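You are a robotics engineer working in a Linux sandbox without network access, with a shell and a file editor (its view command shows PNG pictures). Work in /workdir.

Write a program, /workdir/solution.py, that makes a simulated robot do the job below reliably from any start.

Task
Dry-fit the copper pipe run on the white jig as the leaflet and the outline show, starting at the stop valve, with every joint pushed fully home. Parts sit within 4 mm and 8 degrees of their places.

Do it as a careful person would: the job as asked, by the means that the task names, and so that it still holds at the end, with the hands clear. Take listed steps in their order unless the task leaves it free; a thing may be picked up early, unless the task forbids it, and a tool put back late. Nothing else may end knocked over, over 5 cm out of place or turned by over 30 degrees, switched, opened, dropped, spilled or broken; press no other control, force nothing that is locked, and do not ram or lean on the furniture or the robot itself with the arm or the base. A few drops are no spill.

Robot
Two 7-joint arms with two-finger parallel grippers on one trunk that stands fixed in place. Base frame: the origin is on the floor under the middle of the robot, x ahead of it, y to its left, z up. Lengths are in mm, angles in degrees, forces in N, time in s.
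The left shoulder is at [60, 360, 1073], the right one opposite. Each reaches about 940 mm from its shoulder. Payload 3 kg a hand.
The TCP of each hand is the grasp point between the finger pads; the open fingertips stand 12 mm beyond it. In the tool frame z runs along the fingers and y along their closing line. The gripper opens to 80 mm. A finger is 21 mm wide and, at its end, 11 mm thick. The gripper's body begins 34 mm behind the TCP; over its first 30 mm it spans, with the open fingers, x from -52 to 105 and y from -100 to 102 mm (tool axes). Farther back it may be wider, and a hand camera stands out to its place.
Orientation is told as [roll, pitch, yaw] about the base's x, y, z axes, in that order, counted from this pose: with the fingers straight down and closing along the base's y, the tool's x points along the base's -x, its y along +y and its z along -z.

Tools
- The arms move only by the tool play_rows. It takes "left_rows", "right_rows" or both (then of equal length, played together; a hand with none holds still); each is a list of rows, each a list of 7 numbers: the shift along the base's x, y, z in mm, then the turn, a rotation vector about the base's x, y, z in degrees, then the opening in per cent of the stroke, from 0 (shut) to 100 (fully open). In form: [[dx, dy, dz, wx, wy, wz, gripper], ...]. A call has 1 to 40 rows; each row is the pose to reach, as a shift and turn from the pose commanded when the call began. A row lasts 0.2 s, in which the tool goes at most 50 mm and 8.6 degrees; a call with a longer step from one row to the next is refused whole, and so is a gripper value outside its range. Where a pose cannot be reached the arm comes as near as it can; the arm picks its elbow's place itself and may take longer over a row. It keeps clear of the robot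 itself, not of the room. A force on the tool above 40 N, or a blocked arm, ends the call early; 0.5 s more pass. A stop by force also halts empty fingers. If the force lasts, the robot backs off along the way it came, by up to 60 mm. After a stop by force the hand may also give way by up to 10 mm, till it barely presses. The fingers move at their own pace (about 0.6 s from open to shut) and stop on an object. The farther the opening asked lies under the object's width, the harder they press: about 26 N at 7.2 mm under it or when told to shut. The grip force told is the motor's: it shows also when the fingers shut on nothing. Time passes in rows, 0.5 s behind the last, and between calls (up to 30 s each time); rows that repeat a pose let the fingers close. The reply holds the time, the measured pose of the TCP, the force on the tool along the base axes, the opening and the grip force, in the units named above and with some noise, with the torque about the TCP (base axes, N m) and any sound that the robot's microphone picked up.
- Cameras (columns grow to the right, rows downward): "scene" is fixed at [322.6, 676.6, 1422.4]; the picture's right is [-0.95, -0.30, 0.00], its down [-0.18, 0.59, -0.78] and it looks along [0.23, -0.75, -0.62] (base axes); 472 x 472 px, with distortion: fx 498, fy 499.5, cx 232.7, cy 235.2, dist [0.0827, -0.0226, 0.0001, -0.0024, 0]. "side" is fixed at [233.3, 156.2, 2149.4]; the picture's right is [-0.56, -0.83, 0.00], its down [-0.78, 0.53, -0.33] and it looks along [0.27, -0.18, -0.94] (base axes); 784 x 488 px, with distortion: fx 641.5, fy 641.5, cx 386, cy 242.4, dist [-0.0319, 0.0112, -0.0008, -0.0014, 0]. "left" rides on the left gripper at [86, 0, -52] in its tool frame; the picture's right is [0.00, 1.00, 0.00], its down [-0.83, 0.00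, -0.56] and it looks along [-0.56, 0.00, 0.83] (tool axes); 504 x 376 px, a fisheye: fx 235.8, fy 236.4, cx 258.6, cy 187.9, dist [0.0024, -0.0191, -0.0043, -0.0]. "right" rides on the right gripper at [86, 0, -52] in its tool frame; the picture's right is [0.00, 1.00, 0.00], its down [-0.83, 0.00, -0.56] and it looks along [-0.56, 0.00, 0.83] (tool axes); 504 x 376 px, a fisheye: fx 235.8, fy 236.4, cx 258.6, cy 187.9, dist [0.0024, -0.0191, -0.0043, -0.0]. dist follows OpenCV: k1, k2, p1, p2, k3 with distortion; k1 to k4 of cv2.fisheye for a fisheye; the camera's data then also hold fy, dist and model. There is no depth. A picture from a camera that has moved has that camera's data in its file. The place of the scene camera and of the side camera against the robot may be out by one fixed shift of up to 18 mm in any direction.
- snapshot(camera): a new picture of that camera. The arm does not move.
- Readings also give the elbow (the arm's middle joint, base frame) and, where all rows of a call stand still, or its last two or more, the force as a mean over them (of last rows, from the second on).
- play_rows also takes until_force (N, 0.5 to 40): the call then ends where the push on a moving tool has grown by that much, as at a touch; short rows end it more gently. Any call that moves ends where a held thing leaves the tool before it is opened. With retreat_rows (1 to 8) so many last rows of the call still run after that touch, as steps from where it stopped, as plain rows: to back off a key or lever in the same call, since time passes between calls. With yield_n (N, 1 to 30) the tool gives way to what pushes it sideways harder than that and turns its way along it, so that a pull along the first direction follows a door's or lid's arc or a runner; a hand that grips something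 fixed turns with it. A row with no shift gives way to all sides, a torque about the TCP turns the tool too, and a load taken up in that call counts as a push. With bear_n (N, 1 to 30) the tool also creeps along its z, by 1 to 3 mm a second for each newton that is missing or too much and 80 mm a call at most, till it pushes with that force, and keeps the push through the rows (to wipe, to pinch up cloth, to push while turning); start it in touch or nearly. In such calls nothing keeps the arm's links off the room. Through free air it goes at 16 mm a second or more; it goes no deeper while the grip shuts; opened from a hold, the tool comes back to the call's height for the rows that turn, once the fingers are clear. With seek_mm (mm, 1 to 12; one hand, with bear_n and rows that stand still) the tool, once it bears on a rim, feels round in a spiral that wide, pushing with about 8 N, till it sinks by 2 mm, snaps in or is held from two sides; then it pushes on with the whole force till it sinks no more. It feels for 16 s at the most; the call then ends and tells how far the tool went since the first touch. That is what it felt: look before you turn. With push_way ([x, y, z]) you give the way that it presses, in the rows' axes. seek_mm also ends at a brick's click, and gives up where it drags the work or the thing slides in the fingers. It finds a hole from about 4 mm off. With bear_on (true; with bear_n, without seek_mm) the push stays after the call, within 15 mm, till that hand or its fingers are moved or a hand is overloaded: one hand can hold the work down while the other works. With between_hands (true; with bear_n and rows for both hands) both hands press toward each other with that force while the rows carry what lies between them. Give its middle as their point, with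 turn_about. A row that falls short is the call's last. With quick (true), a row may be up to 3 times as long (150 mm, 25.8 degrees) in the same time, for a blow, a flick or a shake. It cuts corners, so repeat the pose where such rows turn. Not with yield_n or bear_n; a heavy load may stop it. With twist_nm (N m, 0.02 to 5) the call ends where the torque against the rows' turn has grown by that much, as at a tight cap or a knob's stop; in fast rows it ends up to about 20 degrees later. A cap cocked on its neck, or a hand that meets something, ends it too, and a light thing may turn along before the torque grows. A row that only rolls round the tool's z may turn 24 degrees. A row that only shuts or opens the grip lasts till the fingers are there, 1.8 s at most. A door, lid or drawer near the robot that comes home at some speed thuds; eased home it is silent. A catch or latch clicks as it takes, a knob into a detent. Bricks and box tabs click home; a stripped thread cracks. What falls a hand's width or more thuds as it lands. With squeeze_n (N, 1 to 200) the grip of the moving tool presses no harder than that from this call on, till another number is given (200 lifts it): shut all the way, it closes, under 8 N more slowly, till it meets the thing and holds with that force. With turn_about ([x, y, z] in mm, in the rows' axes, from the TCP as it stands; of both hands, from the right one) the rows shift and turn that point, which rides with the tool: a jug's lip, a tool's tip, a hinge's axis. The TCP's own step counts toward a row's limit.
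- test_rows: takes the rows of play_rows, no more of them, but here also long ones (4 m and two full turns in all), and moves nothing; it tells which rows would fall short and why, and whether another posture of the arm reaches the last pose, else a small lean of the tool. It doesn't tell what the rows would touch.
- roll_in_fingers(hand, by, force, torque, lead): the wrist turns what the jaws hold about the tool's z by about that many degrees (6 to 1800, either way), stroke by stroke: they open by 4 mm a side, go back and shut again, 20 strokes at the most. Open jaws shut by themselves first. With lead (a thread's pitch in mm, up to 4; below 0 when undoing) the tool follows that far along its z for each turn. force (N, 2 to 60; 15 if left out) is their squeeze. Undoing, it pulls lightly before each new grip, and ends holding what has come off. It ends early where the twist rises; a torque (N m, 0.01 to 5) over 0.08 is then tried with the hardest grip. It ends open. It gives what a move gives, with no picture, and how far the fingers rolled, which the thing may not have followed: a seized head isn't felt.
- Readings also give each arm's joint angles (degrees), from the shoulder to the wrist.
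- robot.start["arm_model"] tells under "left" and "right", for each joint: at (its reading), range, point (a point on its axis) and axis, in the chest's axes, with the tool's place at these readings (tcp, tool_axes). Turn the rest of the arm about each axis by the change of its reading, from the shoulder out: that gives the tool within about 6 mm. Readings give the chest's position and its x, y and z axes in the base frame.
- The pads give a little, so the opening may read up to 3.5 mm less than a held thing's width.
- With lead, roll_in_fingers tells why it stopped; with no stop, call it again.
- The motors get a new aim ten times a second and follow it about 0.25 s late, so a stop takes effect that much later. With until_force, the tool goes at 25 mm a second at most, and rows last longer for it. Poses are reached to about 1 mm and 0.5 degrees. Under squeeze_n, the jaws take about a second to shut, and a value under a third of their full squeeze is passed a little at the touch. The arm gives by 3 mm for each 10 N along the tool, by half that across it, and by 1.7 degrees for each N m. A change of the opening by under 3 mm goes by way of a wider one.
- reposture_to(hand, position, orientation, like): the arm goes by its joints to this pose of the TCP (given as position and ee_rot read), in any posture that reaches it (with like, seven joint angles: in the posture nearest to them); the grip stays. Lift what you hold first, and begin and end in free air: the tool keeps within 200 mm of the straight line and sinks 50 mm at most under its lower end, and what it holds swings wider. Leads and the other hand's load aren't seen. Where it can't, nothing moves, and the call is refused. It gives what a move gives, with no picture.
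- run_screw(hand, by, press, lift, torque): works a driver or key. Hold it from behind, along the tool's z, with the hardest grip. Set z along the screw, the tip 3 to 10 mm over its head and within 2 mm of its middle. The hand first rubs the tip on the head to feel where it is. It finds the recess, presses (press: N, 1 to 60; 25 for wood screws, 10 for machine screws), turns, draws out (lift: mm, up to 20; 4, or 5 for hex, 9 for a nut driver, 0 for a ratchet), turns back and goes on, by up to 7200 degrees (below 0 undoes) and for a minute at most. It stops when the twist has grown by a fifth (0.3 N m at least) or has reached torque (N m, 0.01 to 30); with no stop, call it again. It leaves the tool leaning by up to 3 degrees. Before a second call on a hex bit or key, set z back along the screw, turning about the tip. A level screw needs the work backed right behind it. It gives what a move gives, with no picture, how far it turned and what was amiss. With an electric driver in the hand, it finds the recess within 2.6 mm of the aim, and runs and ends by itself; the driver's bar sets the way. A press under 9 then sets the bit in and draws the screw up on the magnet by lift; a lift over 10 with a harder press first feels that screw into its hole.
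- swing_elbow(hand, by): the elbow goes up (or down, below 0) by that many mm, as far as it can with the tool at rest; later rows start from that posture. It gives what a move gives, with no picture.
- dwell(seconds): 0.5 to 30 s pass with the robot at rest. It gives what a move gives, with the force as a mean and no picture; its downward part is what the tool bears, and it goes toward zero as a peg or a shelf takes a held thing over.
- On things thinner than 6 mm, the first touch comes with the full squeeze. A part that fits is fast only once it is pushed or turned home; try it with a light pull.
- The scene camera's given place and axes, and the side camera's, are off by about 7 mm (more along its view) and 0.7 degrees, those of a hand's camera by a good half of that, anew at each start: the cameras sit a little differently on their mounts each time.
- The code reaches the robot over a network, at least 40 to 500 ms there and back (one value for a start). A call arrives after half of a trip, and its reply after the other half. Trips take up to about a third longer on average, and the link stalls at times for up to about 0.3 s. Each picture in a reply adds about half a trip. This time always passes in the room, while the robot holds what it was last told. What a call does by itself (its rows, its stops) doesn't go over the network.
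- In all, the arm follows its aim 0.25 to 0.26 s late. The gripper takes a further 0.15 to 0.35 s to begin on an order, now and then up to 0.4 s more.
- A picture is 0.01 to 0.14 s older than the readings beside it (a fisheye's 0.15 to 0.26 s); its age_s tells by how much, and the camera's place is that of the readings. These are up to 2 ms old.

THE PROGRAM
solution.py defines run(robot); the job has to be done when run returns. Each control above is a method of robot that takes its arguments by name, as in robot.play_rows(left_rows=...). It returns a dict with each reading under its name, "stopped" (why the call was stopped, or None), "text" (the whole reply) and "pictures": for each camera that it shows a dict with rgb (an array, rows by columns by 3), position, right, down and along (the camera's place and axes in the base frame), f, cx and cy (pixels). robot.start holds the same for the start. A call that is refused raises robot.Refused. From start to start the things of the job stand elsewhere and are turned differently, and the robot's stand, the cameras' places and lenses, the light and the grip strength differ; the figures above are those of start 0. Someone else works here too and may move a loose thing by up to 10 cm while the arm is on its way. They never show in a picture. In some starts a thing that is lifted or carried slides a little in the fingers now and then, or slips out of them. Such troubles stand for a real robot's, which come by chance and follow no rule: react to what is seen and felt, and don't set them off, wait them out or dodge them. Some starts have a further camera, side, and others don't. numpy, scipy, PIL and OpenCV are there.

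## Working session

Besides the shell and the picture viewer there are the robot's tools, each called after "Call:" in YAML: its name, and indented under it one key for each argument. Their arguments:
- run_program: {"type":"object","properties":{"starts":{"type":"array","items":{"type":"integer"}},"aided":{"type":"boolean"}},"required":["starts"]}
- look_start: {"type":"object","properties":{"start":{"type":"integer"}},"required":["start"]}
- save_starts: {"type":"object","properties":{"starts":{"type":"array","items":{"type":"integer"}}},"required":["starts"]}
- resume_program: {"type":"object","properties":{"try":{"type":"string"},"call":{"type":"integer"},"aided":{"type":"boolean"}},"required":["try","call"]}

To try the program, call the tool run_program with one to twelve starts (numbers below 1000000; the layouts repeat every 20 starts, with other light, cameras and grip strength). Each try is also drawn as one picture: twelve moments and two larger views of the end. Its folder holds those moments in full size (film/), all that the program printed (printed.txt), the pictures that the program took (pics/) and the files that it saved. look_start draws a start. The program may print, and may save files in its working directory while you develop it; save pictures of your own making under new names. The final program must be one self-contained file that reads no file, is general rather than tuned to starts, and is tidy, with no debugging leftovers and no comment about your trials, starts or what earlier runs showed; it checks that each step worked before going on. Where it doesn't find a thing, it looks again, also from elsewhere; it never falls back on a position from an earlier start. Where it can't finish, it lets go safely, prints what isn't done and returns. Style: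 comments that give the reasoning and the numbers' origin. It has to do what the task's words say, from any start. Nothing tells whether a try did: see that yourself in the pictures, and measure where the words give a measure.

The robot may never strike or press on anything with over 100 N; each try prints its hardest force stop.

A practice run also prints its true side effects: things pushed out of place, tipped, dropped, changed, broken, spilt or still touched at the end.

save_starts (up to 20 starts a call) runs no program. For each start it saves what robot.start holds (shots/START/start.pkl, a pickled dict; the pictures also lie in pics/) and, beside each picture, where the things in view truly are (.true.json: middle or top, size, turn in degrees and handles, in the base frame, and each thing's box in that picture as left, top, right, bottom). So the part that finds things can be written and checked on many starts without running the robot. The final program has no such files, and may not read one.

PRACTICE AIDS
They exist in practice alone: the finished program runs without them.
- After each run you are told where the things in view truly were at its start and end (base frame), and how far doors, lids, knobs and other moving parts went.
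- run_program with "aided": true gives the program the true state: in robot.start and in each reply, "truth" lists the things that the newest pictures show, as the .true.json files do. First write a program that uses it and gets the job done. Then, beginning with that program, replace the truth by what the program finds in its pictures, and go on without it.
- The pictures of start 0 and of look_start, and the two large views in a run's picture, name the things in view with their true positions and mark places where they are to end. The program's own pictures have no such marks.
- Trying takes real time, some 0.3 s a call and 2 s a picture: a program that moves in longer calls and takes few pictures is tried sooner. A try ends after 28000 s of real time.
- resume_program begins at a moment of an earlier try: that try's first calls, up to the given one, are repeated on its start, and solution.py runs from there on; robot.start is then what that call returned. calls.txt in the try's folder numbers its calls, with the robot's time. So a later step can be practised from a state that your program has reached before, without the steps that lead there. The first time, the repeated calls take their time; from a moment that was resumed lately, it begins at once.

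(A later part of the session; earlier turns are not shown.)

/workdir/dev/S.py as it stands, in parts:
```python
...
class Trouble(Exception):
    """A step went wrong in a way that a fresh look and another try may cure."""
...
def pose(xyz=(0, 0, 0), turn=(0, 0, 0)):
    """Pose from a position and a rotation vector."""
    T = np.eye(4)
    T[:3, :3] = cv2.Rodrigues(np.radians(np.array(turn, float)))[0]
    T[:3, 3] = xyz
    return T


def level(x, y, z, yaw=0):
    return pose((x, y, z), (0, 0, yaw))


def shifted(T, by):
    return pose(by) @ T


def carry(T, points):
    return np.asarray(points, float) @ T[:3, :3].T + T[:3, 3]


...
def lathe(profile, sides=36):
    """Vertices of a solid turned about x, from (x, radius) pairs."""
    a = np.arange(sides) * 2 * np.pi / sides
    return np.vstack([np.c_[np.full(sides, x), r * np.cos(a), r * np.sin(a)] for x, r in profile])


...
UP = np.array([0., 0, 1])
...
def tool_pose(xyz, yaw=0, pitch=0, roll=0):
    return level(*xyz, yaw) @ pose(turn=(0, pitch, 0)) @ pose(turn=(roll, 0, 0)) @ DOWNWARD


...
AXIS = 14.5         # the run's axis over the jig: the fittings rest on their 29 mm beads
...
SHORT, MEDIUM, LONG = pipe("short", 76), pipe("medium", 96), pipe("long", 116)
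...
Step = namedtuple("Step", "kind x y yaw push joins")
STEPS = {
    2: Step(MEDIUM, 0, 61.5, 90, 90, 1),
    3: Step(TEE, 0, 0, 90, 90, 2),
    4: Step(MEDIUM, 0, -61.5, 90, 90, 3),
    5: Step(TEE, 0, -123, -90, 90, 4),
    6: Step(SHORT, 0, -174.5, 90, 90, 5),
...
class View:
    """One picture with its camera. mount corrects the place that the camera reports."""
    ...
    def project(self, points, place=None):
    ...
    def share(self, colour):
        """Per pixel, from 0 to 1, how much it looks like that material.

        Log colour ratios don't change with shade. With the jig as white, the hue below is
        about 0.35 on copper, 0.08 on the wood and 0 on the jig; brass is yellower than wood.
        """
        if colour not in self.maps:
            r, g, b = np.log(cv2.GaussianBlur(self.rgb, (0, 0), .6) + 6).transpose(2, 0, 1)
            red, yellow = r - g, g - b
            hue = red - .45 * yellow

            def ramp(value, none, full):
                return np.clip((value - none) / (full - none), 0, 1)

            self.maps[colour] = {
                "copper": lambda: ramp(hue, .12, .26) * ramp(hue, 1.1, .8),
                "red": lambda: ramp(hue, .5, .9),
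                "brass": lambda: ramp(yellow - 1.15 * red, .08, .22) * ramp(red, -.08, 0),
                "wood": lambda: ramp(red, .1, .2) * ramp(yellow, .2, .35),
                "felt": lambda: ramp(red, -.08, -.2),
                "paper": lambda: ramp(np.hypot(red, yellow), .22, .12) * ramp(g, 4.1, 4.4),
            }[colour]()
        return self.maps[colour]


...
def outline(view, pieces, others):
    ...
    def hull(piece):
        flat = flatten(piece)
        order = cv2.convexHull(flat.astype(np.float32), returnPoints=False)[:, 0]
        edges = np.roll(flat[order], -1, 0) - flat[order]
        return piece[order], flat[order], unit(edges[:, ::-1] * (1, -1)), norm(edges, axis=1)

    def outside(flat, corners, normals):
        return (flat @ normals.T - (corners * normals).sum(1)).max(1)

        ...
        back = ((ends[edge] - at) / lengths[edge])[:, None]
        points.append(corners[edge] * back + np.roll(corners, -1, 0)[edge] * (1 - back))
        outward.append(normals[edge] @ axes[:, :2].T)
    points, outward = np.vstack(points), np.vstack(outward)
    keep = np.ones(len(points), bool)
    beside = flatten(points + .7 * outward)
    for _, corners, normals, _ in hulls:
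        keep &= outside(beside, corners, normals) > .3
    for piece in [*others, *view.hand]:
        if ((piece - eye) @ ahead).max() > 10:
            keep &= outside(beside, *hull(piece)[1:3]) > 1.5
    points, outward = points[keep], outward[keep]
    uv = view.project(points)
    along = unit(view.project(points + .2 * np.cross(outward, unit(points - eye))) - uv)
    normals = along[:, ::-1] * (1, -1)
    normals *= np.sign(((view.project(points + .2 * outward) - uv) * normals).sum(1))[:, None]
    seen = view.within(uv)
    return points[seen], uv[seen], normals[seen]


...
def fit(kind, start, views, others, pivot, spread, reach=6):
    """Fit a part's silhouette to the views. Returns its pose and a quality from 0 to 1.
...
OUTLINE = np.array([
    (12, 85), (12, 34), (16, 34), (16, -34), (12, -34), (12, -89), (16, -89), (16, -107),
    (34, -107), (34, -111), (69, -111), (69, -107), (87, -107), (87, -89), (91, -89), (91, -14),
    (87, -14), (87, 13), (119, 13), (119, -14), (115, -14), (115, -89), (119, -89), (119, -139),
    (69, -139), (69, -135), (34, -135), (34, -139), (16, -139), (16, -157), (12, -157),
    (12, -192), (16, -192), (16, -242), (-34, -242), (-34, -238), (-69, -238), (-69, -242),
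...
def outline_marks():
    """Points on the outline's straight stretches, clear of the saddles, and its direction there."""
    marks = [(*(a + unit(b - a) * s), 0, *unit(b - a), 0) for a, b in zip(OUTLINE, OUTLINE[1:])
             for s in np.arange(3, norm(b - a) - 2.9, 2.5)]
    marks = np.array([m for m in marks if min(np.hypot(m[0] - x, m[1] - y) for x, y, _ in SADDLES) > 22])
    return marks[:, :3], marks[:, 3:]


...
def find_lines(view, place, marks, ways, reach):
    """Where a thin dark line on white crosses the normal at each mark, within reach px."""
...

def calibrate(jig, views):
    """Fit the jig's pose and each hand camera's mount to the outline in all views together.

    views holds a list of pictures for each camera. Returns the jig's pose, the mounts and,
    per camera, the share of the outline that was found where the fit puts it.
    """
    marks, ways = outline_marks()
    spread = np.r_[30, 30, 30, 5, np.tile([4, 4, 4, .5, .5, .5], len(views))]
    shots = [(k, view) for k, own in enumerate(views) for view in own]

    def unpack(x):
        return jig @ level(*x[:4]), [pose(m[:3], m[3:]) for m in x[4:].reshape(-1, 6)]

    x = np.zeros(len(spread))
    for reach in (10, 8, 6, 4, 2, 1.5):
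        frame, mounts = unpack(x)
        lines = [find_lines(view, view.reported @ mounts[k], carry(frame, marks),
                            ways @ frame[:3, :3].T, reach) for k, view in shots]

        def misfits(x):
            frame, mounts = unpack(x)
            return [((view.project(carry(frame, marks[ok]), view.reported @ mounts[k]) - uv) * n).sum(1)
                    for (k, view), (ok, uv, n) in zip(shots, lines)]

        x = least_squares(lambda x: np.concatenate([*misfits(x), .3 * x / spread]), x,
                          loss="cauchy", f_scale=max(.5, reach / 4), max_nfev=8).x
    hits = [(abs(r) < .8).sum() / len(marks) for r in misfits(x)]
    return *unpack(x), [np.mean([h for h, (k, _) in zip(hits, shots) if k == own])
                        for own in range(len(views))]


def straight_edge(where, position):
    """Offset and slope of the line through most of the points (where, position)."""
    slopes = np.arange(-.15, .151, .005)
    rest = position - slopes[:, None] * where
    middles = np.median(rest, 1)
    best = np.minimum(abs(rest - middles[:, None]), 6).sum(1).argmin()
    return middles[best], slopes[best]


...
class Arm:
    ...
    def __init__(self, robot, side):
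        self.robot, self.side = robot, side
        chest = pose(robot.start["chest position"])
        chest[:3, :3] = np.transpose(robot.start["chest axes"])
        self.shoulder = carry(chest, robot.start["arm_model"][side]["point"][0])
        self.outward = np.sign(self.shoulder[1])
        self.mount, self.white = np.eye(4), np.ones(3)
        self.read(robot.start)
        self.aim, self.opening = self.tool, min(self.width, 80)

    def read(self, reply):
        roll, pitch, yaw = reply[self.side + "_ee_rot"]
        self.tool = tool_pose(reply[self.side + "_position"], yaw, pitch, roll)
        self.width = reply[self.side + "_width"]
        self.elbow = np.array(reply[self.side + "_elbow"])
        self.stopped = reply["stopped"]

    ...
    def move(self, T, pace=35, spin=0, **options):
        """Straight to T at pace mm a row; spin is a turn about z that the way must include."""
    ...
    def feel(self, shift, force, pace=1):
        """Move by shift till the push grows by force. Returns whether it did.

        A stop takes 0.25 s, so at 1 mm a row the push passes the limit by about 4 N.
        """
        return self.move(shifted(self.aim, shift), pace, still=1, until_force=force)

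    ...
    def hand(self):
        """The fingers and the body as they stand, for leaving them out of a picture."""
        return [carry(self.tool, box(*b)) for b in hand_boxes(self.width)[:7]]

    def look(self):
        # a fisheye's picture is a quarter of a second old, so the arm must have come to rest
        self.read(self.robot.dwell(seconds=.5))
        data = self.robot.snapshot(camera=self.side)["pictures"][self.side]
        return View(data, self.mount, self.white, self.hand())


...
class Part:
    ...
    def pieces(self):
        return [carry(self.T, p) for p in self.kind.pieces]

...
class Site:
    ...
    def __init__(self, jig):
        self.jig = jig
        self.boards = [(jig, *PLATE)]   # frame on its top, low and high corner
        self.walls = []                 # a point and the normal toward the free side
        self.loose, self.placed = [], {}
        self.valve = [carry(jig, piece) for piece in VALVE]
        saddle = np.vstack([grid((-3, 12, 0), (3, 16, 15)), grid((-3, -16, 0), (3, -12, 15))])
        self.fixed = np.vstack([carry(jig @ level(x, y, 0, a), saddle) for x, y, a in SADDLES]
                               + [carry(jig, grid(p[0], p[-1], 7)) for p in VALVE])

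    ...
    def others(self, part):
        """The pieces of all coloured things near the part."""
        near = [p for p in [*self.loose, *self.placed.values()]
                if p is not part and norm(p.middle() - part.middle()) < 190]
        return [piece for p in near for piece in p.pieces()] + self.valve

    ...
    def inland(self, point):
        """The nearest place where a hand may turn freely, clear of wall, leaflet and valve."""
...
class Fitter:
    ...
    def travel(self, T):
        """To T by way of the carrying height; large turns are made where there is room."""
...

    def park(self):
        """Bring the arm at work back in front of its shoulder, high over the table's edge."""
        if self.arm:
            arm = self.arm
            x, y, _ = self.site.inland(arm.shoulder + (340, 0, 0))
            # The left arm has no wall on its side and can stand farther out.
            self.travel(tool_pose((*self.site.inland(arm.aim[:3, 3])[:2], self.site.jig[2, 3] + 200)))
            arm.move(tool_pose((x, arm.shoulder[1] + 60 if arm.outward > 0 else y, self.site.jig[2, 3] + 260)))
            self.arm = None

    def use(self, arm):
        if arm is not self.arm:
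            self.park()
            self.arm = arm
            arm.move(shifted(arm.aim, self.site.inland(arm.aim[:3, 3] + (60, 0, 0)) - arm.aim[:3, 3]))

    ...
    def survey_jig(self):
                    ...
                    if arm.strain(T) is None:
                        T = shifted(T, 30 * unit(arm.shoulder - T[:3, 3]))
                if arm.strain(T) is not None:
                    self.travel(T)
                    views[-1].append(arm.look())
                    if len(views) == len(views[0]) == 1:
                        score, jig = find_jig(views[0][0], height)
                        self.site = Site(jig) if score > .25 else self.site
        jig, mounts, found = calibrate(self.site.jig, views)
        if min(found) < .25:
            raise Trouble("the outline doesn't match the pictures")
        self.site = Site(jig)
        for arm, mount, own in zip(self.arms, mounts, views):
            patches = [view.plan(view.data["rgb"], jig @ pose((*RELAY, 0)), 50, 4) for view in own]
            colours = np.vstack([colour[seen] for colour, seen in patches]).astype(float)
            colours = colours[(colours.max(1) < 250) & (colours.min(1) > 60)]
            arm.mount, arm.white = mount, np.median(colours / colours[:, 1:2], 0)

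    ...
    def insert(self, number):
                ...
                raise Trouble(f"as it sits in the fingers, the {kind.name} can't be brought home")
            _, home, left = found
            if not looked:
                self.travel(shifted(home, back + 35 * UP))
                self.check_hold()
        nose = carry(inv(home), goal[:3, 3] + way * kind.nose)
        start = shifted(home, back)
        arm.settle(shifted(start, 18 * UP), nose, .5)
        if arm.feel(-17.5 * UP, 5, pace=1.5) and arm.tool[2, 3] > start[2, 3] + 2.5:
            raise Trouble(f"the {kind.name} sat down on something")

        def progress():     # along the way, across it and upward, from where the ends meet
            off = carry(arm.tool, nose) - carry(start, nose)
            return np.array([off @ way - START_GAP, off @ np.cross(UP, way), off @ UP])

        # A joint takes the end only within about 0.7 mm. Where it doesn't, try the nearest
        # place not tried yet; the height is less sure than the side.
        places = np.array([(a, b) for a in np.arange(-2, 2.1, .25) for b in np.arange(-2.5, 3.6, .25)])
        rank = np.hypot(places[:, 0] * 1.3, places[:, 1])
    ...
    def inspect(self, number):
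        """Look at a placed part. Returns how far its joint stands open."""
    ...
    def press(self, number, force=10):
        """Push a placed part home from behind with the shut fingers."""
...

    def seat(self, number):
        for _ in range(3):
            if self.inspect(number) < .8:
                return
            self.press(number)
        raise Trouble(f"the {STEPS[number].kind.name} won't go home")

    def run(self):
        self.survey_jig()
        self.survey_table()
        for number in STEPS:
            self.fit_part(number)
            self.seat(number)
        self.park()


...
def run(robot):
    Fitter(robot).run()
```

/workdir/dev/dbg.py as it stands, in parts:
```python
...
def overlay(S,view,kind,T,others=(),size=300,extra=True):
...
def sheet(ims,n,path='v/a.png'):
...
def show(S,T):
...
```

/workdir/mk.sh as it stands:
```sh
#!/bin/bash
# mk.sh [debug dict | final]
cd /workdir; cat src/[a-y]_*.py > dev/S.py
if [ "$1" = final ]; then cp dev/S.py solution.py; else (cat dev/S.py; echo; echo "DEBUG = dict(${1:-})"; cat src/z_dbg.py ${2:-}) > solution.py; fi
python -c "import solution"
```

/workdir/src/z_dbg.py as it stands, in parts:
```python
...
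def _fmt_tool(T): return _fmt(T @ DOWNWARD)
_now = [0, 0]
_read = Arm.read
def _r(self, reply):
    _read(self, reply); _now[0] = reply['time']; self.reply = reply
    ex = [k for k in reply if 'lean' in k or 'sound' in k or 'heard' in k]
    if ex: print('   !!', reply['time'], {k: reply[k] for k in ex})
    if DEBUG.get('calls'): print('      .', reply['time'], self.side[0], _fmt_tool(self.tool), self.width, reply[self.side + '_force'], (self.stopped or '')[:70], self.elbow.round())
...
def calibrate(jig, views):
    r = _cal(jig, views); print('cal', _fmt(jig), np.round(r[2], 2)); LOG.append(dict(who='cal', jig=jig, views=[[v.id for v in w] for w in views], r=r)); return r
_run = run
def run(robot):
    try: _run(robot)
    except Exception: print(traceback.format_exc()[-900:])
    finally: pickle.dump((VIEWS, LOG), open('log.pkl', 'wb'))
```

```bash
cd /workdir; wc -l src/* | tail -12; head -c 14000 runs/011_start4/printed.txt | sed 's/, / /g; s/      \. //' | cut -c1-420 | head -112; tail -3 runs/011_start4/calls.txt | cut -c1-300
```

```text
   88 src/a_head.py
  107 src/b_parts.py
  248 src/c_see.py
  106 src/d_jig.py
  144 src/e_arm.py
   97 src/f_site.py
   68 src/g_plan.py
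  521 src/h_job.py
   54 src/z_dbg.py
 1433 total
0.0 r [343.9 -457.5 1034.4 0.0 -0.0 0.0] 80.0 [-1.3 0.8 0.5]  [-122. -424. 1336.]
0.0 l [477.8 -85.4 1023.9 0.0 -0.0 0.0] 80.0 [0.3 -0.2 0.2]  [ 169.  250. 1361.]
5.7 l [477.6 -85.7 951.9 0.0 -0.0 0.0] 80.0 [-0.3 0.2 -0.5]  [ 186.  235. 1347.]
9.6 l [399.3 419.3 1012.6 0.0 -0.0 0.0] 80.0 [0.6 0.0 -0.2]  [ -48.  417. 1378.]
10.7 l [399.5 419.8 1012.5 0.0 -0.0 0.0] 80.0 [0.2 0.7 -0.3]  [ -47.  396. 1382.]
12.0 r [405.1 -457.0 1034.1 0.0 -0.0 0.0] 80.0 [0.0 0.1 -0.2]  [ -52. -422. 1373.]
13.0 r [404.6 -457.1 1034.1 0.0 -0.0 0.0] 80.0 [0.1 1.0 0.8]  [ -49. -407. 1376.]
16.6 r [478.2 -28.2 926.0 0.1 20.1 -0.0] 80.0 [0.0 -0.6 0.0]  [ 205. -264. 1350.]
17.6 r [478.2 -28.3 925.9 0.1 20.1 -0.0] 80.0 [-0.1 0.4 -0.2]  [ 205. -264. 1350.]
20.2 r [437.2 -23.8 890.9 -0.1 -0.1 0.2] 80.0 [0.6 -0.5 0.9]  [ 161. -273. 1371.]
21.3 r [437.3 -23.9 890.9 -0.1 -0.1 0.2] 80.0 [0.3 0.5 -0.3]  [ 161. -273. 1371.]
24.5 r [497.7 -41.4 865.5 -0.1 25.0 -44.9] 80.0 [0.3 -0.2 0.3]  [ 226. -268. 1338.]
25.6 r [497.6 -41.3 865.6 -0.1 25.0 -44.9] 80.0 [1.2 -0.1 -0.5]  [ 226. -268. 1338.]
28.5 r [492.2 -63.7 861.7 19.9 20.0 -0.0] 80.0 [-1.3 -0.3 0.1]  [ 227. -284. 1340.]
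29.5 r [492.2 -63.6 861.7 19.8 20.0 -0.0] 80.0 [0.7 0.0 -0.4]  [ 227. -284. 1340.]
32.2 r [491.8 15.1 861.9 -19.9 20.2 0.1] 80.0 [-0.7 0.0 -0.5]  [ 249. -192. 1282.]
33.2 r [491.8 15.1 862.0 -19.9 20.2 0.1] 80.0 [-0.5 -0.7 0.4]  [ 249. -192. 1282.]
36.1 r [470.5 -33.9 887.2 -0.2 10.0 45.1] 80.0 [-1.0 0.2 -0.4]  [ 196. -263. 1353.]
37.2 r [470.5 -33.9 887.0 -0.2 10.0 45.1] 80.0 [-0.2 0.2 -0.2]  [ 196. -263. 1353.]
40.2 r [479.2 -16.9 897.2 0.1 20.0 100.0] 80.0 [-0.2 -0.4 0.5]  [ 206. -249. 1344.]
41.3 r [479.2 -16.8 897.2 0.1 20.0 100.0] 80.0 [0.7 0.4 -0.2]  [ 206. -249. 1344.]
44.1 r [479.4 -17.1 924.2 0.0 10.0 50.0] 80.0 [0.1 -0.1 -0.6]  [ 189. -270. 1360.]
46.9 r [478.4 -16.8 951.9 0.2 -0.1 0.1] 80.0 [0.3 0.3 -0.7]  [ 162. -283. 1374.]
50.1 r [399.6 -360.4 1011.2 0.2 -0.1 0.1] 80.0 [0.0 -0.2 -0.1]  [ -42. -413. 1380.]
53.0 l [459.3 97.4 1012.5 0.0 -0.0 0.0] 80.0 [0.7 -0.5 0.6]  [  90.  332. 1397.]
54.6 l [480.2 56.6 926.4 -0.0 20.1 -0.1] 80.0 [-0.5 -0.3 -0.5]  [ 206.  284. 1357.]
55.6 l [480.0 56.7 926.5 -0.0 20.1 -0.1] 80.0 [-0.4 0.4 -0.5]  [ 206.  284. 1357.]
57.3 l [437.7 55.8 890.7 -0.1 0.0 0.0] 80.0 [0.5 -0.8 0.2]  [ 157.  288. 1377.]
58.4 l [437.8 55.8 890.8 -0.1 0.1 0.0] 80.0 [0.1 0.2 0.3]  [ 157.  288. 1377.]
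61.6 l [497.1 73.7 866.7 0.0 25.1 45.1] 80.0 [0.4 0.6 0.0]  [ 225.  291. 1347.]
62.7 l [497.0 73.7 866.6 -0.0 25.1 45.0] 80.0 [-0.2 0.3 -0.8]  [ 225.  291. 1347.]
65.9 l [492.4 16.6 861.1 19.9 20.2 -0.0] 80.0 [0.5 0.1 0.3]  [ 258.  224. 1295.]
67.0 l [492.4 16.7 861.2 19.9 20.2 -0.0] 80.0 [-0.3 -0.5 -0.4]  [ 258.  224. 1295.]
69.6 l [491.6 95.4 861.6 -19.9 19.8 0.0] 80.0 [0.0 -0.1 -0.3]  [ 228.  312. 1347.]
70.7 l [491.6 95.2 861.5 -19.9 19.8 0.0] 80.0 [0.0 0.1 -0.3]  [ 229.  312. 1347.]
74.0 l [470.0 66.4 887.6 0.2 10.2 -44.9] 80.0 [0.2 -1.4 -1.1]  [ 198.  285. 1361.]
75.0 l [469.9 66.4 887.5 0.1 10.2 -44.9] 80.0 [0.7 -0.3 0.2]  [ 198.  285. 1361.]
78.1 l [478.3 48.7 897.2 0.1 20.1 -99.8] 80.0 [-0.1 -1.1 -0.4]  [ 200.  272. 1355.]
79.2 l [478.4 48.7 897.2 0.1 20.1 -99.8] 80.0 [0.1 -0.6 0.6]  [ 200.  272. 1355.]
cal [510.0 106.0 752.0 0.0 0.0 0.0] [0.9  0.92]
79s survey_jig [12] ([512.1 111.9 752.0 0.0 0.0 0.3] [([3.0 1.8 4.1 -0.0 0.5 -0.2] [1.01 1.0 0.91]) ([-4.4 0.9 -2.0 -0.3 0.1 -0.7] [1.02 1.0 0.9])])
88.4 l [477.9 48.9 924.7 -0.1 10.0 -50.1] 80.0 [0.2 -0.6 -0.3]  [ 186.  288. 1364.]
91.1 l [478.0 48.6 951.8 0.0 -0.0 0.0] 80.0 [0.1 0.4 -1.0]  [ 153.  298. 1382.]
94.3 l [401.2 419.1 1011.9 -0.1 0.1 0.0] 80.0 [0.2 -0.4 -0.4]  [ -42.  380. 1382.]
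95.6 r [460.9 -360.3 1011.4 0.2 -0.0 0.1] 80.0 [0.5 -0.1 -0.3]  [  25. -398. 1396.]
98.0 r [525.8 -151.5 1001.9 0.1 12.2 -0.1] 80.0 [-0.7 -0.5 0.5]  [ 158. -313. 1384.]
99.1 r [525.7 -151.7 1002.0 0.1 12.2 -0.1] 80.0 [0.2 0.5 -0.5]  [ 156. -319. 1382.]
101.5 r [550.8 -354.6 974.7 -0.1 12.0 0.0] 80.0 [0.1 0.0 1.1]  [ 161. -353. 1382.]
102.5 r [550.8 -354.4 974.8 -0.1 12.0 0.0] 80.0 [-0.5 0.3 -0.6]  [ 161. -353. 1382.]
102s take_stock [9] long p(599,-453,-3;0.95) short (600,-403,-2;0.96) short (596,-503,177;0.94) medium(603,-353,-2;0.91) long p(605,-303,-2;0.88) short (606,-253,-2;0.86) medium(608,-203,-2;0.79) elbow(483,-320,-92;0.79) elbow(400,-317,-91;0.72) tee(487,-229,-92;0.66) stop e(487,-413,-91;0.70) stop e(484,-480,176;0.68) thread(404,-477,-4;0.71) adapto(414,-411,178;0.57) tee(404,-226,-92;0.53)
102s survey_table [10] ([([50.0 -688.0 -12.0] [-0.0 1.0 0.0]) ([206.0 -350.0 -12.0] [-0.94 -0.04 0.34])] [0.5 -463.6 2.0 0.0 0.0 87.8] array([167. 154.]))
114.2 r [585.8 -283.9 832.0 -0.1 15.0 -0.1] 80.0 [-0.1 -0.1 0.7]  [ 269. -300. 1318.]
115.8 r [675.8 -279.8 831.7 -0.1 15.1 -0.1] 80.0 [0.2 -0.1 0.3]  [ 314. -297. 1267.]
116.8 r [675.8 -279.8 831.8 -0.1 15.0 -0.1] 80.0 [0.0 0.0 0.2]  [ 315. -302. 1268.]
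118.7 r [585.5 -283.4 831.7 -0.1 15.0 -0.1] 80.0 [0.1 0.0 -0.4]  [ 264. -304. 1320.]
120.6 r [580.8 -129.6 831.1 -0.1 15.0 -0.1] 80.0 [0.2 0.7 0.0]  [ 266. -254. 1303.]
122.2 r [680.5 -125.8 832.2 -0.1 15.0 -0.1] 80.0 [0.2 -0.2 -0.1]  [ 319. -248. 1235.]
123.2 r [680.4 -125.8 832.3 -0.1 15.0 -0.1] 80.0 [0.7 -0.6 -0.1]  [ 319. -248. 1235.]
123s measure [1] ('medium pipe' [608.8 -203.3 765.1 -0.0 -0.0 -2.3] np.float32(0.86) 2)
123s plan [4] (2 'right' [-39.0 0.0 3.4 0.0 -0.0 0.0] 'at' [569.8 -201.7 768.5 -0.0 -0.0 -2.3] 'relay' False)
128.9 r [580.5 -129.9 833.2 -0.1 15.0 -0.1] 80.0 [0.5 0.5 0.5]  [ 264. -252. 1306.]
130.4 r [569.8 -201.9 822.9 0.0 0.1 -2.2] 80.0 [-0.7 -0.4 -0.1]  [ 238. -275. 1331.]
131.5 r [569.8 -201.8 823.0 0.0 0.1 -2.2] 80.0 [0.0 0.3 0.2]  [ 238. -275. 1331.]
   fit pick 3 0.9 [0.6 0.2 0.0 0.0 0.0 0.2]
133.5 r [570.2 -202.0 798.1 0.0 0.3 -2.1] 32.4 [-0.3 -0.6 0.0]  [ 255. -270. 1320.]
134.7 r [569.8 -201.7 798.4 -0.0 -0.2 -2.5] 32.4 [0.0 -0.2 -0.4]  [ 255. -267. 1321.]
137.4 r [570.5 -201.1 769.5 -0.0 -0.2 -2.5] 32.4 [-0.7 0.7 -0.3]  [ 269. -262. 1302.]
138.6 r [569.8 -201.7 768.2 -0.0 -0.2 -2.5] 32.4 [0.0 -0.7 0.9]  [ 269. -262. 1302.]
140.8 r [569.9 -201.7 768.2 -0.0 -0.2 -2.5] 20.5 [0.3 0.6 0.7]  [ 269. -262. 1302.]
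141.9 r [570.5 -202.0 788.7 -0.0 -0.2 -2.5] 20.5 [0.3 0.3 -0.5]  [ 260. -268. 1313.]
142s pick [0] 20.5
143.1 r [569.7 -202.2 814.5 -0.0 -0.2 -2.5] 20.5 [-0.3 -0.3 -1.7]  [ 244. -271. 1330.]
145.5 r [540.9 -49.9 814.3 0.0 -0.3 43.9] 20.5 [-0.1 -0.2 -0.4]  [ 247. -240. 1315.]
147.8 r [512.4 102.2 814.1 0.0 -0.0 90.1] 20.5 [0.0 -0.3 -0.2]  [ 258. -193. 1269.]
149.0 r [511.9 113.0 814.0 0.0 -0.0 90.1] 20.5 [-0.1 0.2 -1.5]  [ 259. -191. 1268.]
150.2 r [512.2 113.1 804.8 0.0 -0.0 90.1] 20.5 [-0.8 0.8 -1.7]  [ 260. -188. 1262.]
151.2 r [512.2 113.1 804.8 0.0 -0.0 90.1] 20.5 [0.1 -0.5 -0.3]  [ 260. -188. 1262.]
   fit check_hold 4 1.0 [0.2 0.1 -0.3 0.0 -1.0 -0.0]
152.5 r [512.6 113.0 787.2 0.0 0.7 90.1] 20.5 [-0.4 0.4 0.1]  [ 269. -181. 1252.]
153.7 r [512.0 113.3 787.3 0.0 1.3 90.4] 20.5 [-0.7 -0.7 0.3]  [ 266. -177. 1250.]
154.9 r [512.0 113.3 787.3 0.0 1.2 90.4] 20.5 [0.3 -0.4 0.0]  [ 266. -177. 1250.]
156.0 r [512.2 113.3 788.1 0.0 1.2 90.4] 20.5 [-0.3 0.2 -0.6]  [ 266. -180. 1252.]
159.3 r [512.4 112.8 771.0 0.0 1.2 90.4] 20.5 [-0.3 -0.5 0.9] stopped in row 13 (right hand): the force on the tool changed by as mu [ 271. -175. 1241.]
160.5 r [512.4 113.0 770.8 0.0 1.0 90.4] 20.5 [-0.1 0.3 2.4]  [ 271. -175. 1241.]
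161.6 r [512.6 113.1 770.7 0.0 0.9 90.4] 20.5 [-0.3 -0.1 4.5]  [ 271. -175. 1241.]
162.8 r [512.4 113.2 770.6 -0.2 0.9 90.3] 20.5 [-0.5 -0.2 5.7]  [ 268. -176. 1244.]
164.0 r [512.4 113.2 770.6 -0.2 0.9 90.4] 20.5 [-0.3 0.1 6.1]  [ 271. -178. 1242.]
166.5 r [512.6 120.6 769.9 -0.2 0.9 90.4] 20.5 [0.0 -2.6 5.8]  [ 271. -174. 1238.]
170.4 r [512.6 133.3 769.6 0.2 1.2 90.3] 20.5 [-0.7 -1.4 3.0] stopped in row 17 (right hand): the force on the tool changed by as mu [ 272. -167. 1231.]
172.3 r [512.6 133.3 769.5 0.2 1.3 90.3] 20.5 [-1.7 -2.3 2.9] stopped in row 7 (right hand): the force on the tool changed by as muc [ 272. -167. 1231.]
   in [18.2  -0.49 -0.51] 0
173.1 r [512.5 133.3 769.5 0.1 1.2 90.2] 20.5 [1.6 -2.6 6.0]  [ 272. -168. 1230.]
175.0 r [512.3 133.3 769.5 0.1 1.2 90.2] 28.3 [0.0 -0.2 0.6]  [ 272. -168. 1230.]
176.4 r [512.1 133.3 798.5 0.4 1.5 90.2] 28.3 [-0.8 0.8 -1.0]  [ 264. -175. 1248.]
176s insert [0] 2
178.4 r [512.2 133.7 813.3 0.3 1.4 90.2] 79.6 [0.6 0.2 0.0]  [ 259. -177. 1256.]
179.6 r [511.6 101.3 813.7 0.3 1.4 90.2] 79.6 [0.4 -0.5 0.8]  [ 260. -193. 1273.]
181.9 r [477.7 102.2 891.8 0.1 15.4 120.1] 79.6 [-0.8 0.9 -0.2]  [ 216. -200. 1309.]
183.3 r [477.0 220.0 891.4 0.2 15.4 120.1] 79.6 [0.5 0.7 -0.4]  [ 235. -133. 1233.]
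tion.py" line 1379 in run
    Fitter(robot).run()
    ~~~~~~~~~~~~~~~~~^^
  File "solution.py" line 1361 in run
    self.seat(number)
    ~~~~~~~~~^^^^^^^^
  File "solution.py" line 1351 in seat
    if self.inspect(number) < .8:
       ~~~~~~~~~~~~^^^^^^^^
  File "solution.py" line 1283 in inspect
    view = self.look_at(carry(goal part.kind.middle) UP 150 + part.kind.nose part.kind.nose)
  File "solution.py" line 940 in look_at
    self.travel(T)
104 179.6 s play_rows
105 181.9 s play_rows
106 183.3 s play_rows
```

```bash
cd /workdir; cat >> dev/dbg.py <<'E'
import pickle,glob
def load(S,n):
    d=sorted(glob.glob(f'runs/{n}*'))[-1]; V,L=pickle.load(open(d+'/log.pkl','rb'))
    class Lazy(dict):
        def __missing__(s,i): s[i]=S.View(*V[i][0],**V[i][1]); return s[i]
    return Lazy(),L
def kinds(S): return {k.name:k for k in (S.SHORT,S.MEDIUM,S.LONG,S.TEE,S.ELBOW,S.STOP_END,S.ADAPTOR,S.CAP)}
E
cat > dev/cal1.py <<'E'
import sys;sys.path.insert(0,'dev')
import S,time; from dbg import *
from scipy.optimize import least_squares
np.set_printoptions(precision=2,suppress=True,linewidth=200)
V,L=load(S,sys.argv[1]); c=L[0]; views=[[V[i] for i in w] for w in c['views']]
jig,mounts,f=S.calibrate(c['jig'],views); print(show(S,jig),[show(S,m) for m in mounts],f)
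marks,ways=S.outline_marks()
shots=[(k,v) for k,w in enumerate(views) for v in w]
lines=[S.find_lines(v,v.reported@mounts[k],S.carry(jig,marks),ways@jig[:3,:3].T,2) for k,v in shots]
seg=np.array([np.argmin([np.linalg.norm(m[:2]-a)+np.linalg.norm(m[:2]-b)-np.linalg.norm(a-b) for a,b in zip(S.OUTLINE,S.OUTLINE[1:])]) for m in marks]); nrm=abs(ways[:,[1,0,2]]); ns=len(S.OUTLINE)
def solve(model,intr,per,sel=(0,1),fixyaw=False):
    sig=np.r_[30,30,30,1e-3 if fixyaw else 5,np.tile([4,4,4,.5,.5,.5],2),np.full(ns,1 if model else 0),np.tile([3,3,3,3,.02],2)*intr,np.tile([.5,.5,.5,.1,.1,.1],len(shots))*per]; fr=sig>0
    def res(y,split=False):
        x=np.zeros(len(sig)); x[fr]=y; out=[]
        for j,((k,v),(ok,uv,n)) in enumerate(zip(shots,lines)):
            if k not in sel: continue
            m=x[4+6*k:10+6*k]; i=x[16+ns+5*k:][:5]; p=x[26+ns+6*j:][:6]
            q=v.project(S.carry(jig@S.level(*x[:4]),(marks+nrm*x[16:][seg][:,None])[ok]),v.reported@mounts[k]@S.pose(m[:3],m[3:])@S.pose(p[:3],p[3:]))
            d=(q-(v.data['cx'],v.data['cy']))/236; q=q+d*i[:2]+i[2:4]+d*236*i[4]*(d**2).sum(1)[:,None]
            out.append(((q-uv)*n).sum(1))
        return (out,x) if split else np.r_[np.concatenate(out),.3*y/sig[fr]]
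    o=least_squares(res,np.zeros(fr.sum()),loss='cauchy',f_scale=.4,max_nfev=10); r,x=res(o.x,True)
    print('model',model,'intr',intr,'per',per,sel,'cost',round(o.cost,1),'jig',show(S,jig@S.level(*x[:4])),'dm',x[4:16],'intr',x[16+ns:26+ns]); print('   ',np.array([np.median(abs(a))*1.48 for a in r]))
    return x
solve(0,0,0);solve(0,0,0,(0,));solve(0,0,0,(1,));x=solve(1,0,0)
print([(int(abs(S.OUTLINE[s]@nrm[seg==s][0,:2])*np.sign(S.OUTLINE[s]@nrm[seg==s][0,:2])),'xy'[int(nrm[seg==s][0,1])],round(float(x[16+s]),1)) for s in np.unique(seg)])
solve(1,1,0);x=solve(1,0,1);print(x[26+ns:].reshape(-1,6))
E
python dev/cal1.py 011
cat > dev/sf.py <<'E'
import sys;sys.path.insert(0,'dev')
import S; from dbg import *
V,L=load(S,sys.argv[1]); K=kinds(S); ims=[]
ids=[int(a) for a in sys.argv[2:]] if sys.argv[2][0].isdigit() else [i for i,e in enumerate(L) if e['who'] in sys.argv[2:]]
for i in ids:
    e=L[i]; k=K[e['kind']]; T,q=S.fit(k,e['start'],[V[j] for j in e['views']],e['others'],e['pivot'],e['spread'],e['reach'])
    print(i,e['who'],k.name,show(S,T),round(float(q),2),'rel',show(S,S.inv(e['pivot'])@T@S.inv(e['start'])@e['pivot']))
    ims+=[overlay(S,V[j],k,T,e['others'],size=370 if len(ids)<9 else 300,extra=len(ids)<5) for j in e['views']]
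sheet(ims,4 if len(ids)<9 else 5)
E
python dev/sf.py 011 2 3 4
```

```text
[512.1, 111.89, 752.03, 0.0, 0.0, 0.27] [[3.05, 1.75, 4.07, -0.03, 0.49, -0.22], [-4.43, 0.85, -1.95, -0.35, 0.13, -0.74]] [np.float64(0.900556586270872), np.float64(0.9161410018552877)]
model 0 intr 0 per 0 (0, 1) cost 99.8 jig [512.1, 111.88, 752.04, 0.0, 0.0, 0.27] dm [ 0.    0.01 -0.02  0.   -0.    0.   -0.    0.   -0.02 -0.    0.   -0.  ] intr [0. 0. 0. 0. 0. 0. 0. 0. 0. 0.]
    [0.3  0.23 0.21 0.28 0.23 0.21 0.29 0.27 0.25 0.25 0.29 0.23 0.23 0.21]
model 0 intr 0 per 0 (0,) cost 46.2 jig [512.75, 111.87, 752.25, 0.0, 0.0, 0.02] dm [ 0.32  0.11 -0.19 -0.01 -0.07  0.24  0.    0.    0.    0.    0.    0.  ] intr [0. 0. 0. 0. 0. 0. 0. 0. 0. 0.]
    [0.32 0.22 0.26 0.27 0.2  0.2  0.25]
model 0 intr 0 per 0 (1,) cost 45.0 jig [512.26, 111.62, 751.68, 0.0, 0.0, 0.04] dm [ 0.   -0.    0.   -0.    0.   -0.    0.18 -0.2   0.31 -0.01 -0.07  0.22] intr [0. 0. 0. 0. 0. 0. 0. 0. 0. 0.]
    [0.28 0.24 0.25 0.23 0.23 0.23 0.22]
model 1 intr 0 per 0 (0, 1) cost 52.0 jig [511.93, 111.9, 751.97, 0.0, 0.0, 0.27] dm [-0.17 -0.09  0.84 -0.02  0.06 -0.01 -0.08 -0.06  0.83 -0.01  0.    0.  ] intr [0. 0. 0. 0. 0. 0. 0. 0. 0. 0.]
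    [0.23 0.19 0.06 0.23 0.13 0.1  0.18 0.25 0.19 0.09 0.16 0.12 0.1  0.14]
[(11, 'x', -0.2), (15, 'x', -0.2), (11, 'x', -0.2), (15, 'x', -0.2), (-106, 'x', -0.2), (-110, 'x', -0.1), (-106, 'x', -0.1), (86, 'x', 0.1), (90, 'x', 0.1), (86, 'x', 0.1), (12, 'x', -0.5), (118, 'x', -0.4), (114, 'x', -0.3), (118, 'x', -0.5), (-138, 'x', 0.2), (-134, 'x', 0.1), (-138, 'x', 0.2), (15, 'x', -0.2), (11, 'x', -0.2), (15, 'x', -0.2), (-241, 'x', 0.6), (-237, 'x', 0.7), (-241, 'x', 0.6), (-116, 'x', 0.8), (-209, 'x', 0.2), (-213, 'x', 0.1), (-209, 'x', 0.1), (-15, 'x', 0.2), (-11, 'x', 0.2), (-15, 'x', 0.2), (-11, 'x', 0.2), (-15, 'x', 0.2), (-15, 'x', -0.1), (-11, 'x', -0.0), (-15, 'x', -0.1), (-135, 'x', 0.7), (15, 'x', -0.5), (11, 'x', -0.5), (15, 'x', -0.4), (-15, 'x', 0.2), (-11, 'x', 0.2)]
model 1 intr 1 per 0 (0, 1) cost 49.6 jig [511.94, 111.9, 751.96, 0.0, 0.0, 0.24] dm [-0.08 -0.32  0.43 -0.01  0.06  0.01 -0.1   0.12  1.71  0.07 -0.01  0.03] intr [ 0.7   0.76  0.1  -0.26 -0.   -0.8  -0.87 -0.08 -0.12  0.  ]
    [0.25 0.21 0.05 0.2  0.13 0.08 0.16 0.23 0.2  0.08 0.15 0.11 0.1  0.13]
model 1 intr 0 per 1 (0, 1) cost 32.4 jig [512.6, 111.58, 751.83, 0.0, 0.0, 0.01] dm [ 0.1  -0.07  0.44 -0.   -0.06  0.25  0.33  0.11  0.56 -0.01 -0.1   0.26] intr [0. 0. 0. 0. 0. 0. 0. 0. 0. 0.]
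    [0.25 0.13 0.05 0.09 0.07 0.06 0.13 0.17 0.11 0.05 0.08 0.05 0.05 0.12]
[[ 0.51  0.27 -0.13  0.01 -0.07 -0.03]
 [-0.16  0.27  0.02  0.08  0.04 -0.01]
 [-0.23  0.04  0.05 -0.03  0.05  0.03]
 [-0.25 -0.14  0.1  -0.03 -0.01  0.02]
 [-0.02 -0.29  0.08 -0.05  0.03  0.01]
 [-0.05 -0.25  0.05 -0.    0.02 -0.01]
 [ 0.85  0.11 -0.17  0.03 -0.09 -0.01]
 [-0.53  0.34 -0.53  0.07  0.08  0.02]
 [ 0.   -0.01  0.26 -0.03 -0.01 -0.04]
 [ 0.06  0.32  0.15  0.07 -0.1  -0.  ]
 [ 0.11  0.08  0.19 -0.01 -0.03  0.02]
 [ 0.   -0.2   0.07 -0.03 -0.03 -0.01]
 [ 0.02 -0.23 -0.06 -0.06  0.03  0.  ]
 [ 0.14 -0.24 -0.28  0.01  0.04  0.01]]
2 measure medium pipe [608.78, -203.26, 765.14, -0.0, -0.01, -2.3] 0.86 rel [0.02, -0.02, 0.12, -0.0, -0.01, 0.08]
3 pick medium pipe [609.41, -203.06, 765.15, 0.0, 0.0, -2.09] 0.9 rel [0.62, 0.22, 0.0, 0.0, 0.02, 0.21]
4 check_hold medium pipe [512.07, 151.95, 802.42, -0.0, -1.03, 90.11] 1.0 rel [0.2, 0.06, -0.32, 0.0, -1.03, -0.01]
```

View /workdir/v/a.png

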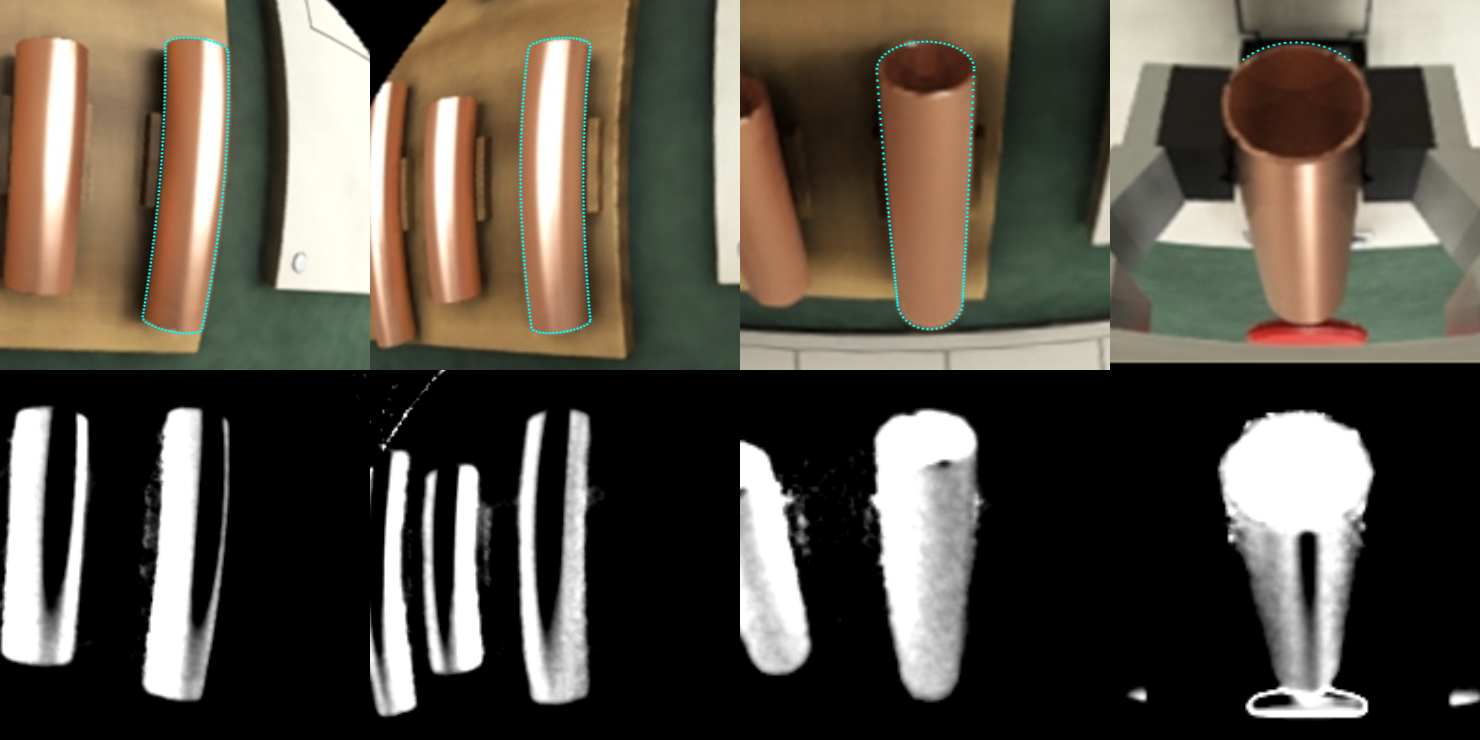

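```bash
cd /workdir; cat > ed.py <<'E'
def rep(f,a,b,n=1):
    p='src/'+[x for x in __import__('os').listdir('src') if x.startswith(f)][0]; s=open(p).read()
    assert s.count(a)>=1,('missing',a[:60]); assert n==0 or s.count(a)==n,('many',a[:60],s.count(a))
    open(p,'w').write(s.replace(a,b))
def between(f,a,b,new):
    p='src/'+[x for x in __import__('os').listdir('src') if x.startswith(f)][0]; s=open(p).read()
    i=s.index(a); j=s.index(b,i); open(p,'w').write(s[:i]+new+s[j:])
E
python - <<'E'
from ed import *
between('d','def calibrate','def straight_edge','''def calibrate(jig, views):
    """Fit the jig's pose and each hand camera's mount to the outline in all views together.

    views holds a list of pictures for each arm. The arms' readings disagree by up to a
    millimetre, so the second one's are shifted onto the first one's. Returns the jig's pose
    and, per arm, that shift, the mount, and the share of the outline found where it should be.
    """
    marks, ways = outline_marks()
    spread = np.r_[30, 30, 30, 5, np.tile([4, 4, 4, .5, .5, .5], 2), 2, 2, 2]
    shots = [(k, view) for k, own in enumerate(views) for view in own]

    def unpack(x):
        return (jig @ level(*x[:4]), [np.zeros(3), x[16:]],
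                [pose(m[:3], m[3:]) for m in x[4:16].reshape(2, 6)])

    def scene(x):
        frame, shifts, mounts = unpack(x)
        return frame, [(view, shifted(view.reported, shifts[k]) @ mounts[k]) for k, view in shots]

    x = np.zeros(len(spread))
    for reach in (10, 8, 6, 4, 2, 1.5):
        frame, cameras = scene(x)
        lines = [find_lines(*camera, carry(frame, marks), ways @ frame[:3, :3].T, reach)
                 for camera in cameras]

        def misfits(x):
            frame, cameras = scene(x)
            return [((view.project(carry(frame, marks[ok]), place) - uv) * normals).sum(1)
                    for (view, place), (ok, uv, normals) in zip(cameras, lines)]

        x = least_squares(lambda x: np.concatenate([*misfits(x), .3 * x / spread]), x,
                          loss="cauchy", f_scale=max(.5, reach / 4), max_nfev=8).x
    hits = [(abs(r) < .8).sum() / len(marks) for r in misfits(x)]
    return *unpack(x), [np.mean([h for h, (k, _) in zip(hits, shots) if k == arm]) for arm in (0, 1)]


''')
rep('h','''jig, mounts, found = calibrate(self.site.jig, views)''','''jig, shifts, mounts, found = calibrate(self.site.jig, views)''')
rep('h','''for arm, mount, own in zip(self.arms, mounts, views):''','''for arm, shift, mount, own in zip(self.arms, shifts, mounts, views):''')
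rep('h','''            arm.mount, arm.white = mount, np.median(colours / colours[:, 1:2], 0)''','''            arm.correct(shift, mount, np.median(colours / colours[:, 1:2], 0))''')
rep('e','''        self.mount, self.white = np.eye(4), np.ones(3)
''','''        self.shift, self.mount, self.white = np.zeros(3), np.eye(4), np.ones(3)
''')
rep('e','''    def read(self, reply):''','''    def correct(self, shift, mount, white):
        """Take on the calibration: a shift of the readings, the camera's mount, its white."""
        self.shift, self.mount, self.white = shift, mount, white
        self.tool, self.aim = shifted(self.tool, shift), shifted(self.aim, shift)

    def read(self, reply):''')
rep('e','''tool_pose(reply[self.side + "_position"], yaw''','''tool_pose(reply[self.side + "_position"] + self.shift, yaw''')
rep('e','''        return View(data, self.mount, self.white, self.hand())''','''        return View(dict(data, position=data["position"] + self.shift), self.mount, self.white, self.hand())''')
rep('z',"np.round(r[2], 2))","np.round(r[3], 2), r[1][1].round(2))")
rep('c','ramp(hue, .12, .26)','ramp(hue, .12, .24)')
rep('c','''    for piece in [*others, *view.hand]:
        if ((piece - eye) @ ahead).max() > 10:
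            keep &= outside(beside, *hull(piece)[1:3]) > 1.5
''','''    depth = (points - eye) @ ahead
    for piece, is_hand in [(p, False) for p in others] + [(p, True) for p in view.hand]:
        along = (piece - eye) @ ahead
        if along.max() > 10:
            apart = outside(beside, *hull(piece)[1:3])
            keep &= (apart > .5) | (depth < along.min()) if is_hand else apart > 1.5
''')
rep('f','''for piece in p.pieces()] + self.valve''','''for piece in p.pieces()] + [self.valve_socket]''')
rep('f','''        saddle = np''','''        self.valve_socket = carry(jig @ level(0, 0, AXIS, 90), lathe([(88, AXIS), (120, AXIS)]))
        saddle = np''')
between('h','    def park(self)','    def use(','''    def park(self):
        """Bring the arm at work back in front of its shoulder, high over the table's edge."""
        if self.arm:
            arm, top = self.arm, self.site.jig[2, 3]
            self.travel(tool_pose((*self.site.inland(arm.aim[:3, 3])[:2], top + 200)))
            # the left arm has no wall on its side and can stand farther out
            x, y, _ = arm.shoulder + (320, 200, 0) if arm.outward > 0 else self.site.inland(arm.shoulder + (320, 0, 0))
            arm.move(tool_pose((x, y, top + 280)))
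            self.arm = None

''')
rep('h','''        if arm.feel(-17.5 * UP, 5, pace=1.5) and arm.tool[2, 3] > start[2, 3] + 2.5:
            raise Trouble(f"the {kind.name} sat down on something")
''','''        if arm.feel(-17.5 * UP, 5, pace=1.5):
            early = arm.tool[2, 3] - start[2, 3]
            if early > 3:
                raise Trouble(f"the {kind.name} sat down on something")
            start = shifted(start, (early + .5) * UP)   # saddle and jig are a sure measure of height
            print("   touched", round(early, 2))
''')
between('h','    def seat(','    def run(self)','''    def seat(self, number):
        """Press till the joint looks shut, or nearly so and a press gains nothing more."""
        gap = self.inspect(number)
        for _ in range(3):
            if gap < .8:
                return
            self.press(number)
            before, gap = gap, self.inspect(number)
            if before - .4 < gap < 2:
                return
        raise Trouble(f"the {STEPS[number].kind.name} won't go home")

''')
rep('b','2: Step(MEDIUM, 0, 61.5,','2: Step(MEDIUM, 0, 61,')
rep('z',"except Exception: print(traceback.format_exc()[-900:])","except Exception as e:\n        print(repr(e), [(f.name, f.lineno) for f in traceback.extract_tb(e.__traceback__)][2:]); print(_last[0][:500])")
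rep('z',"self.reply = reply","_last[0] = reply['text']")
rep('z',"_now = [0, 0]","_now = [0, 0]; _last = ['']")
E
./mk.sh
```

```text
(no output)
```

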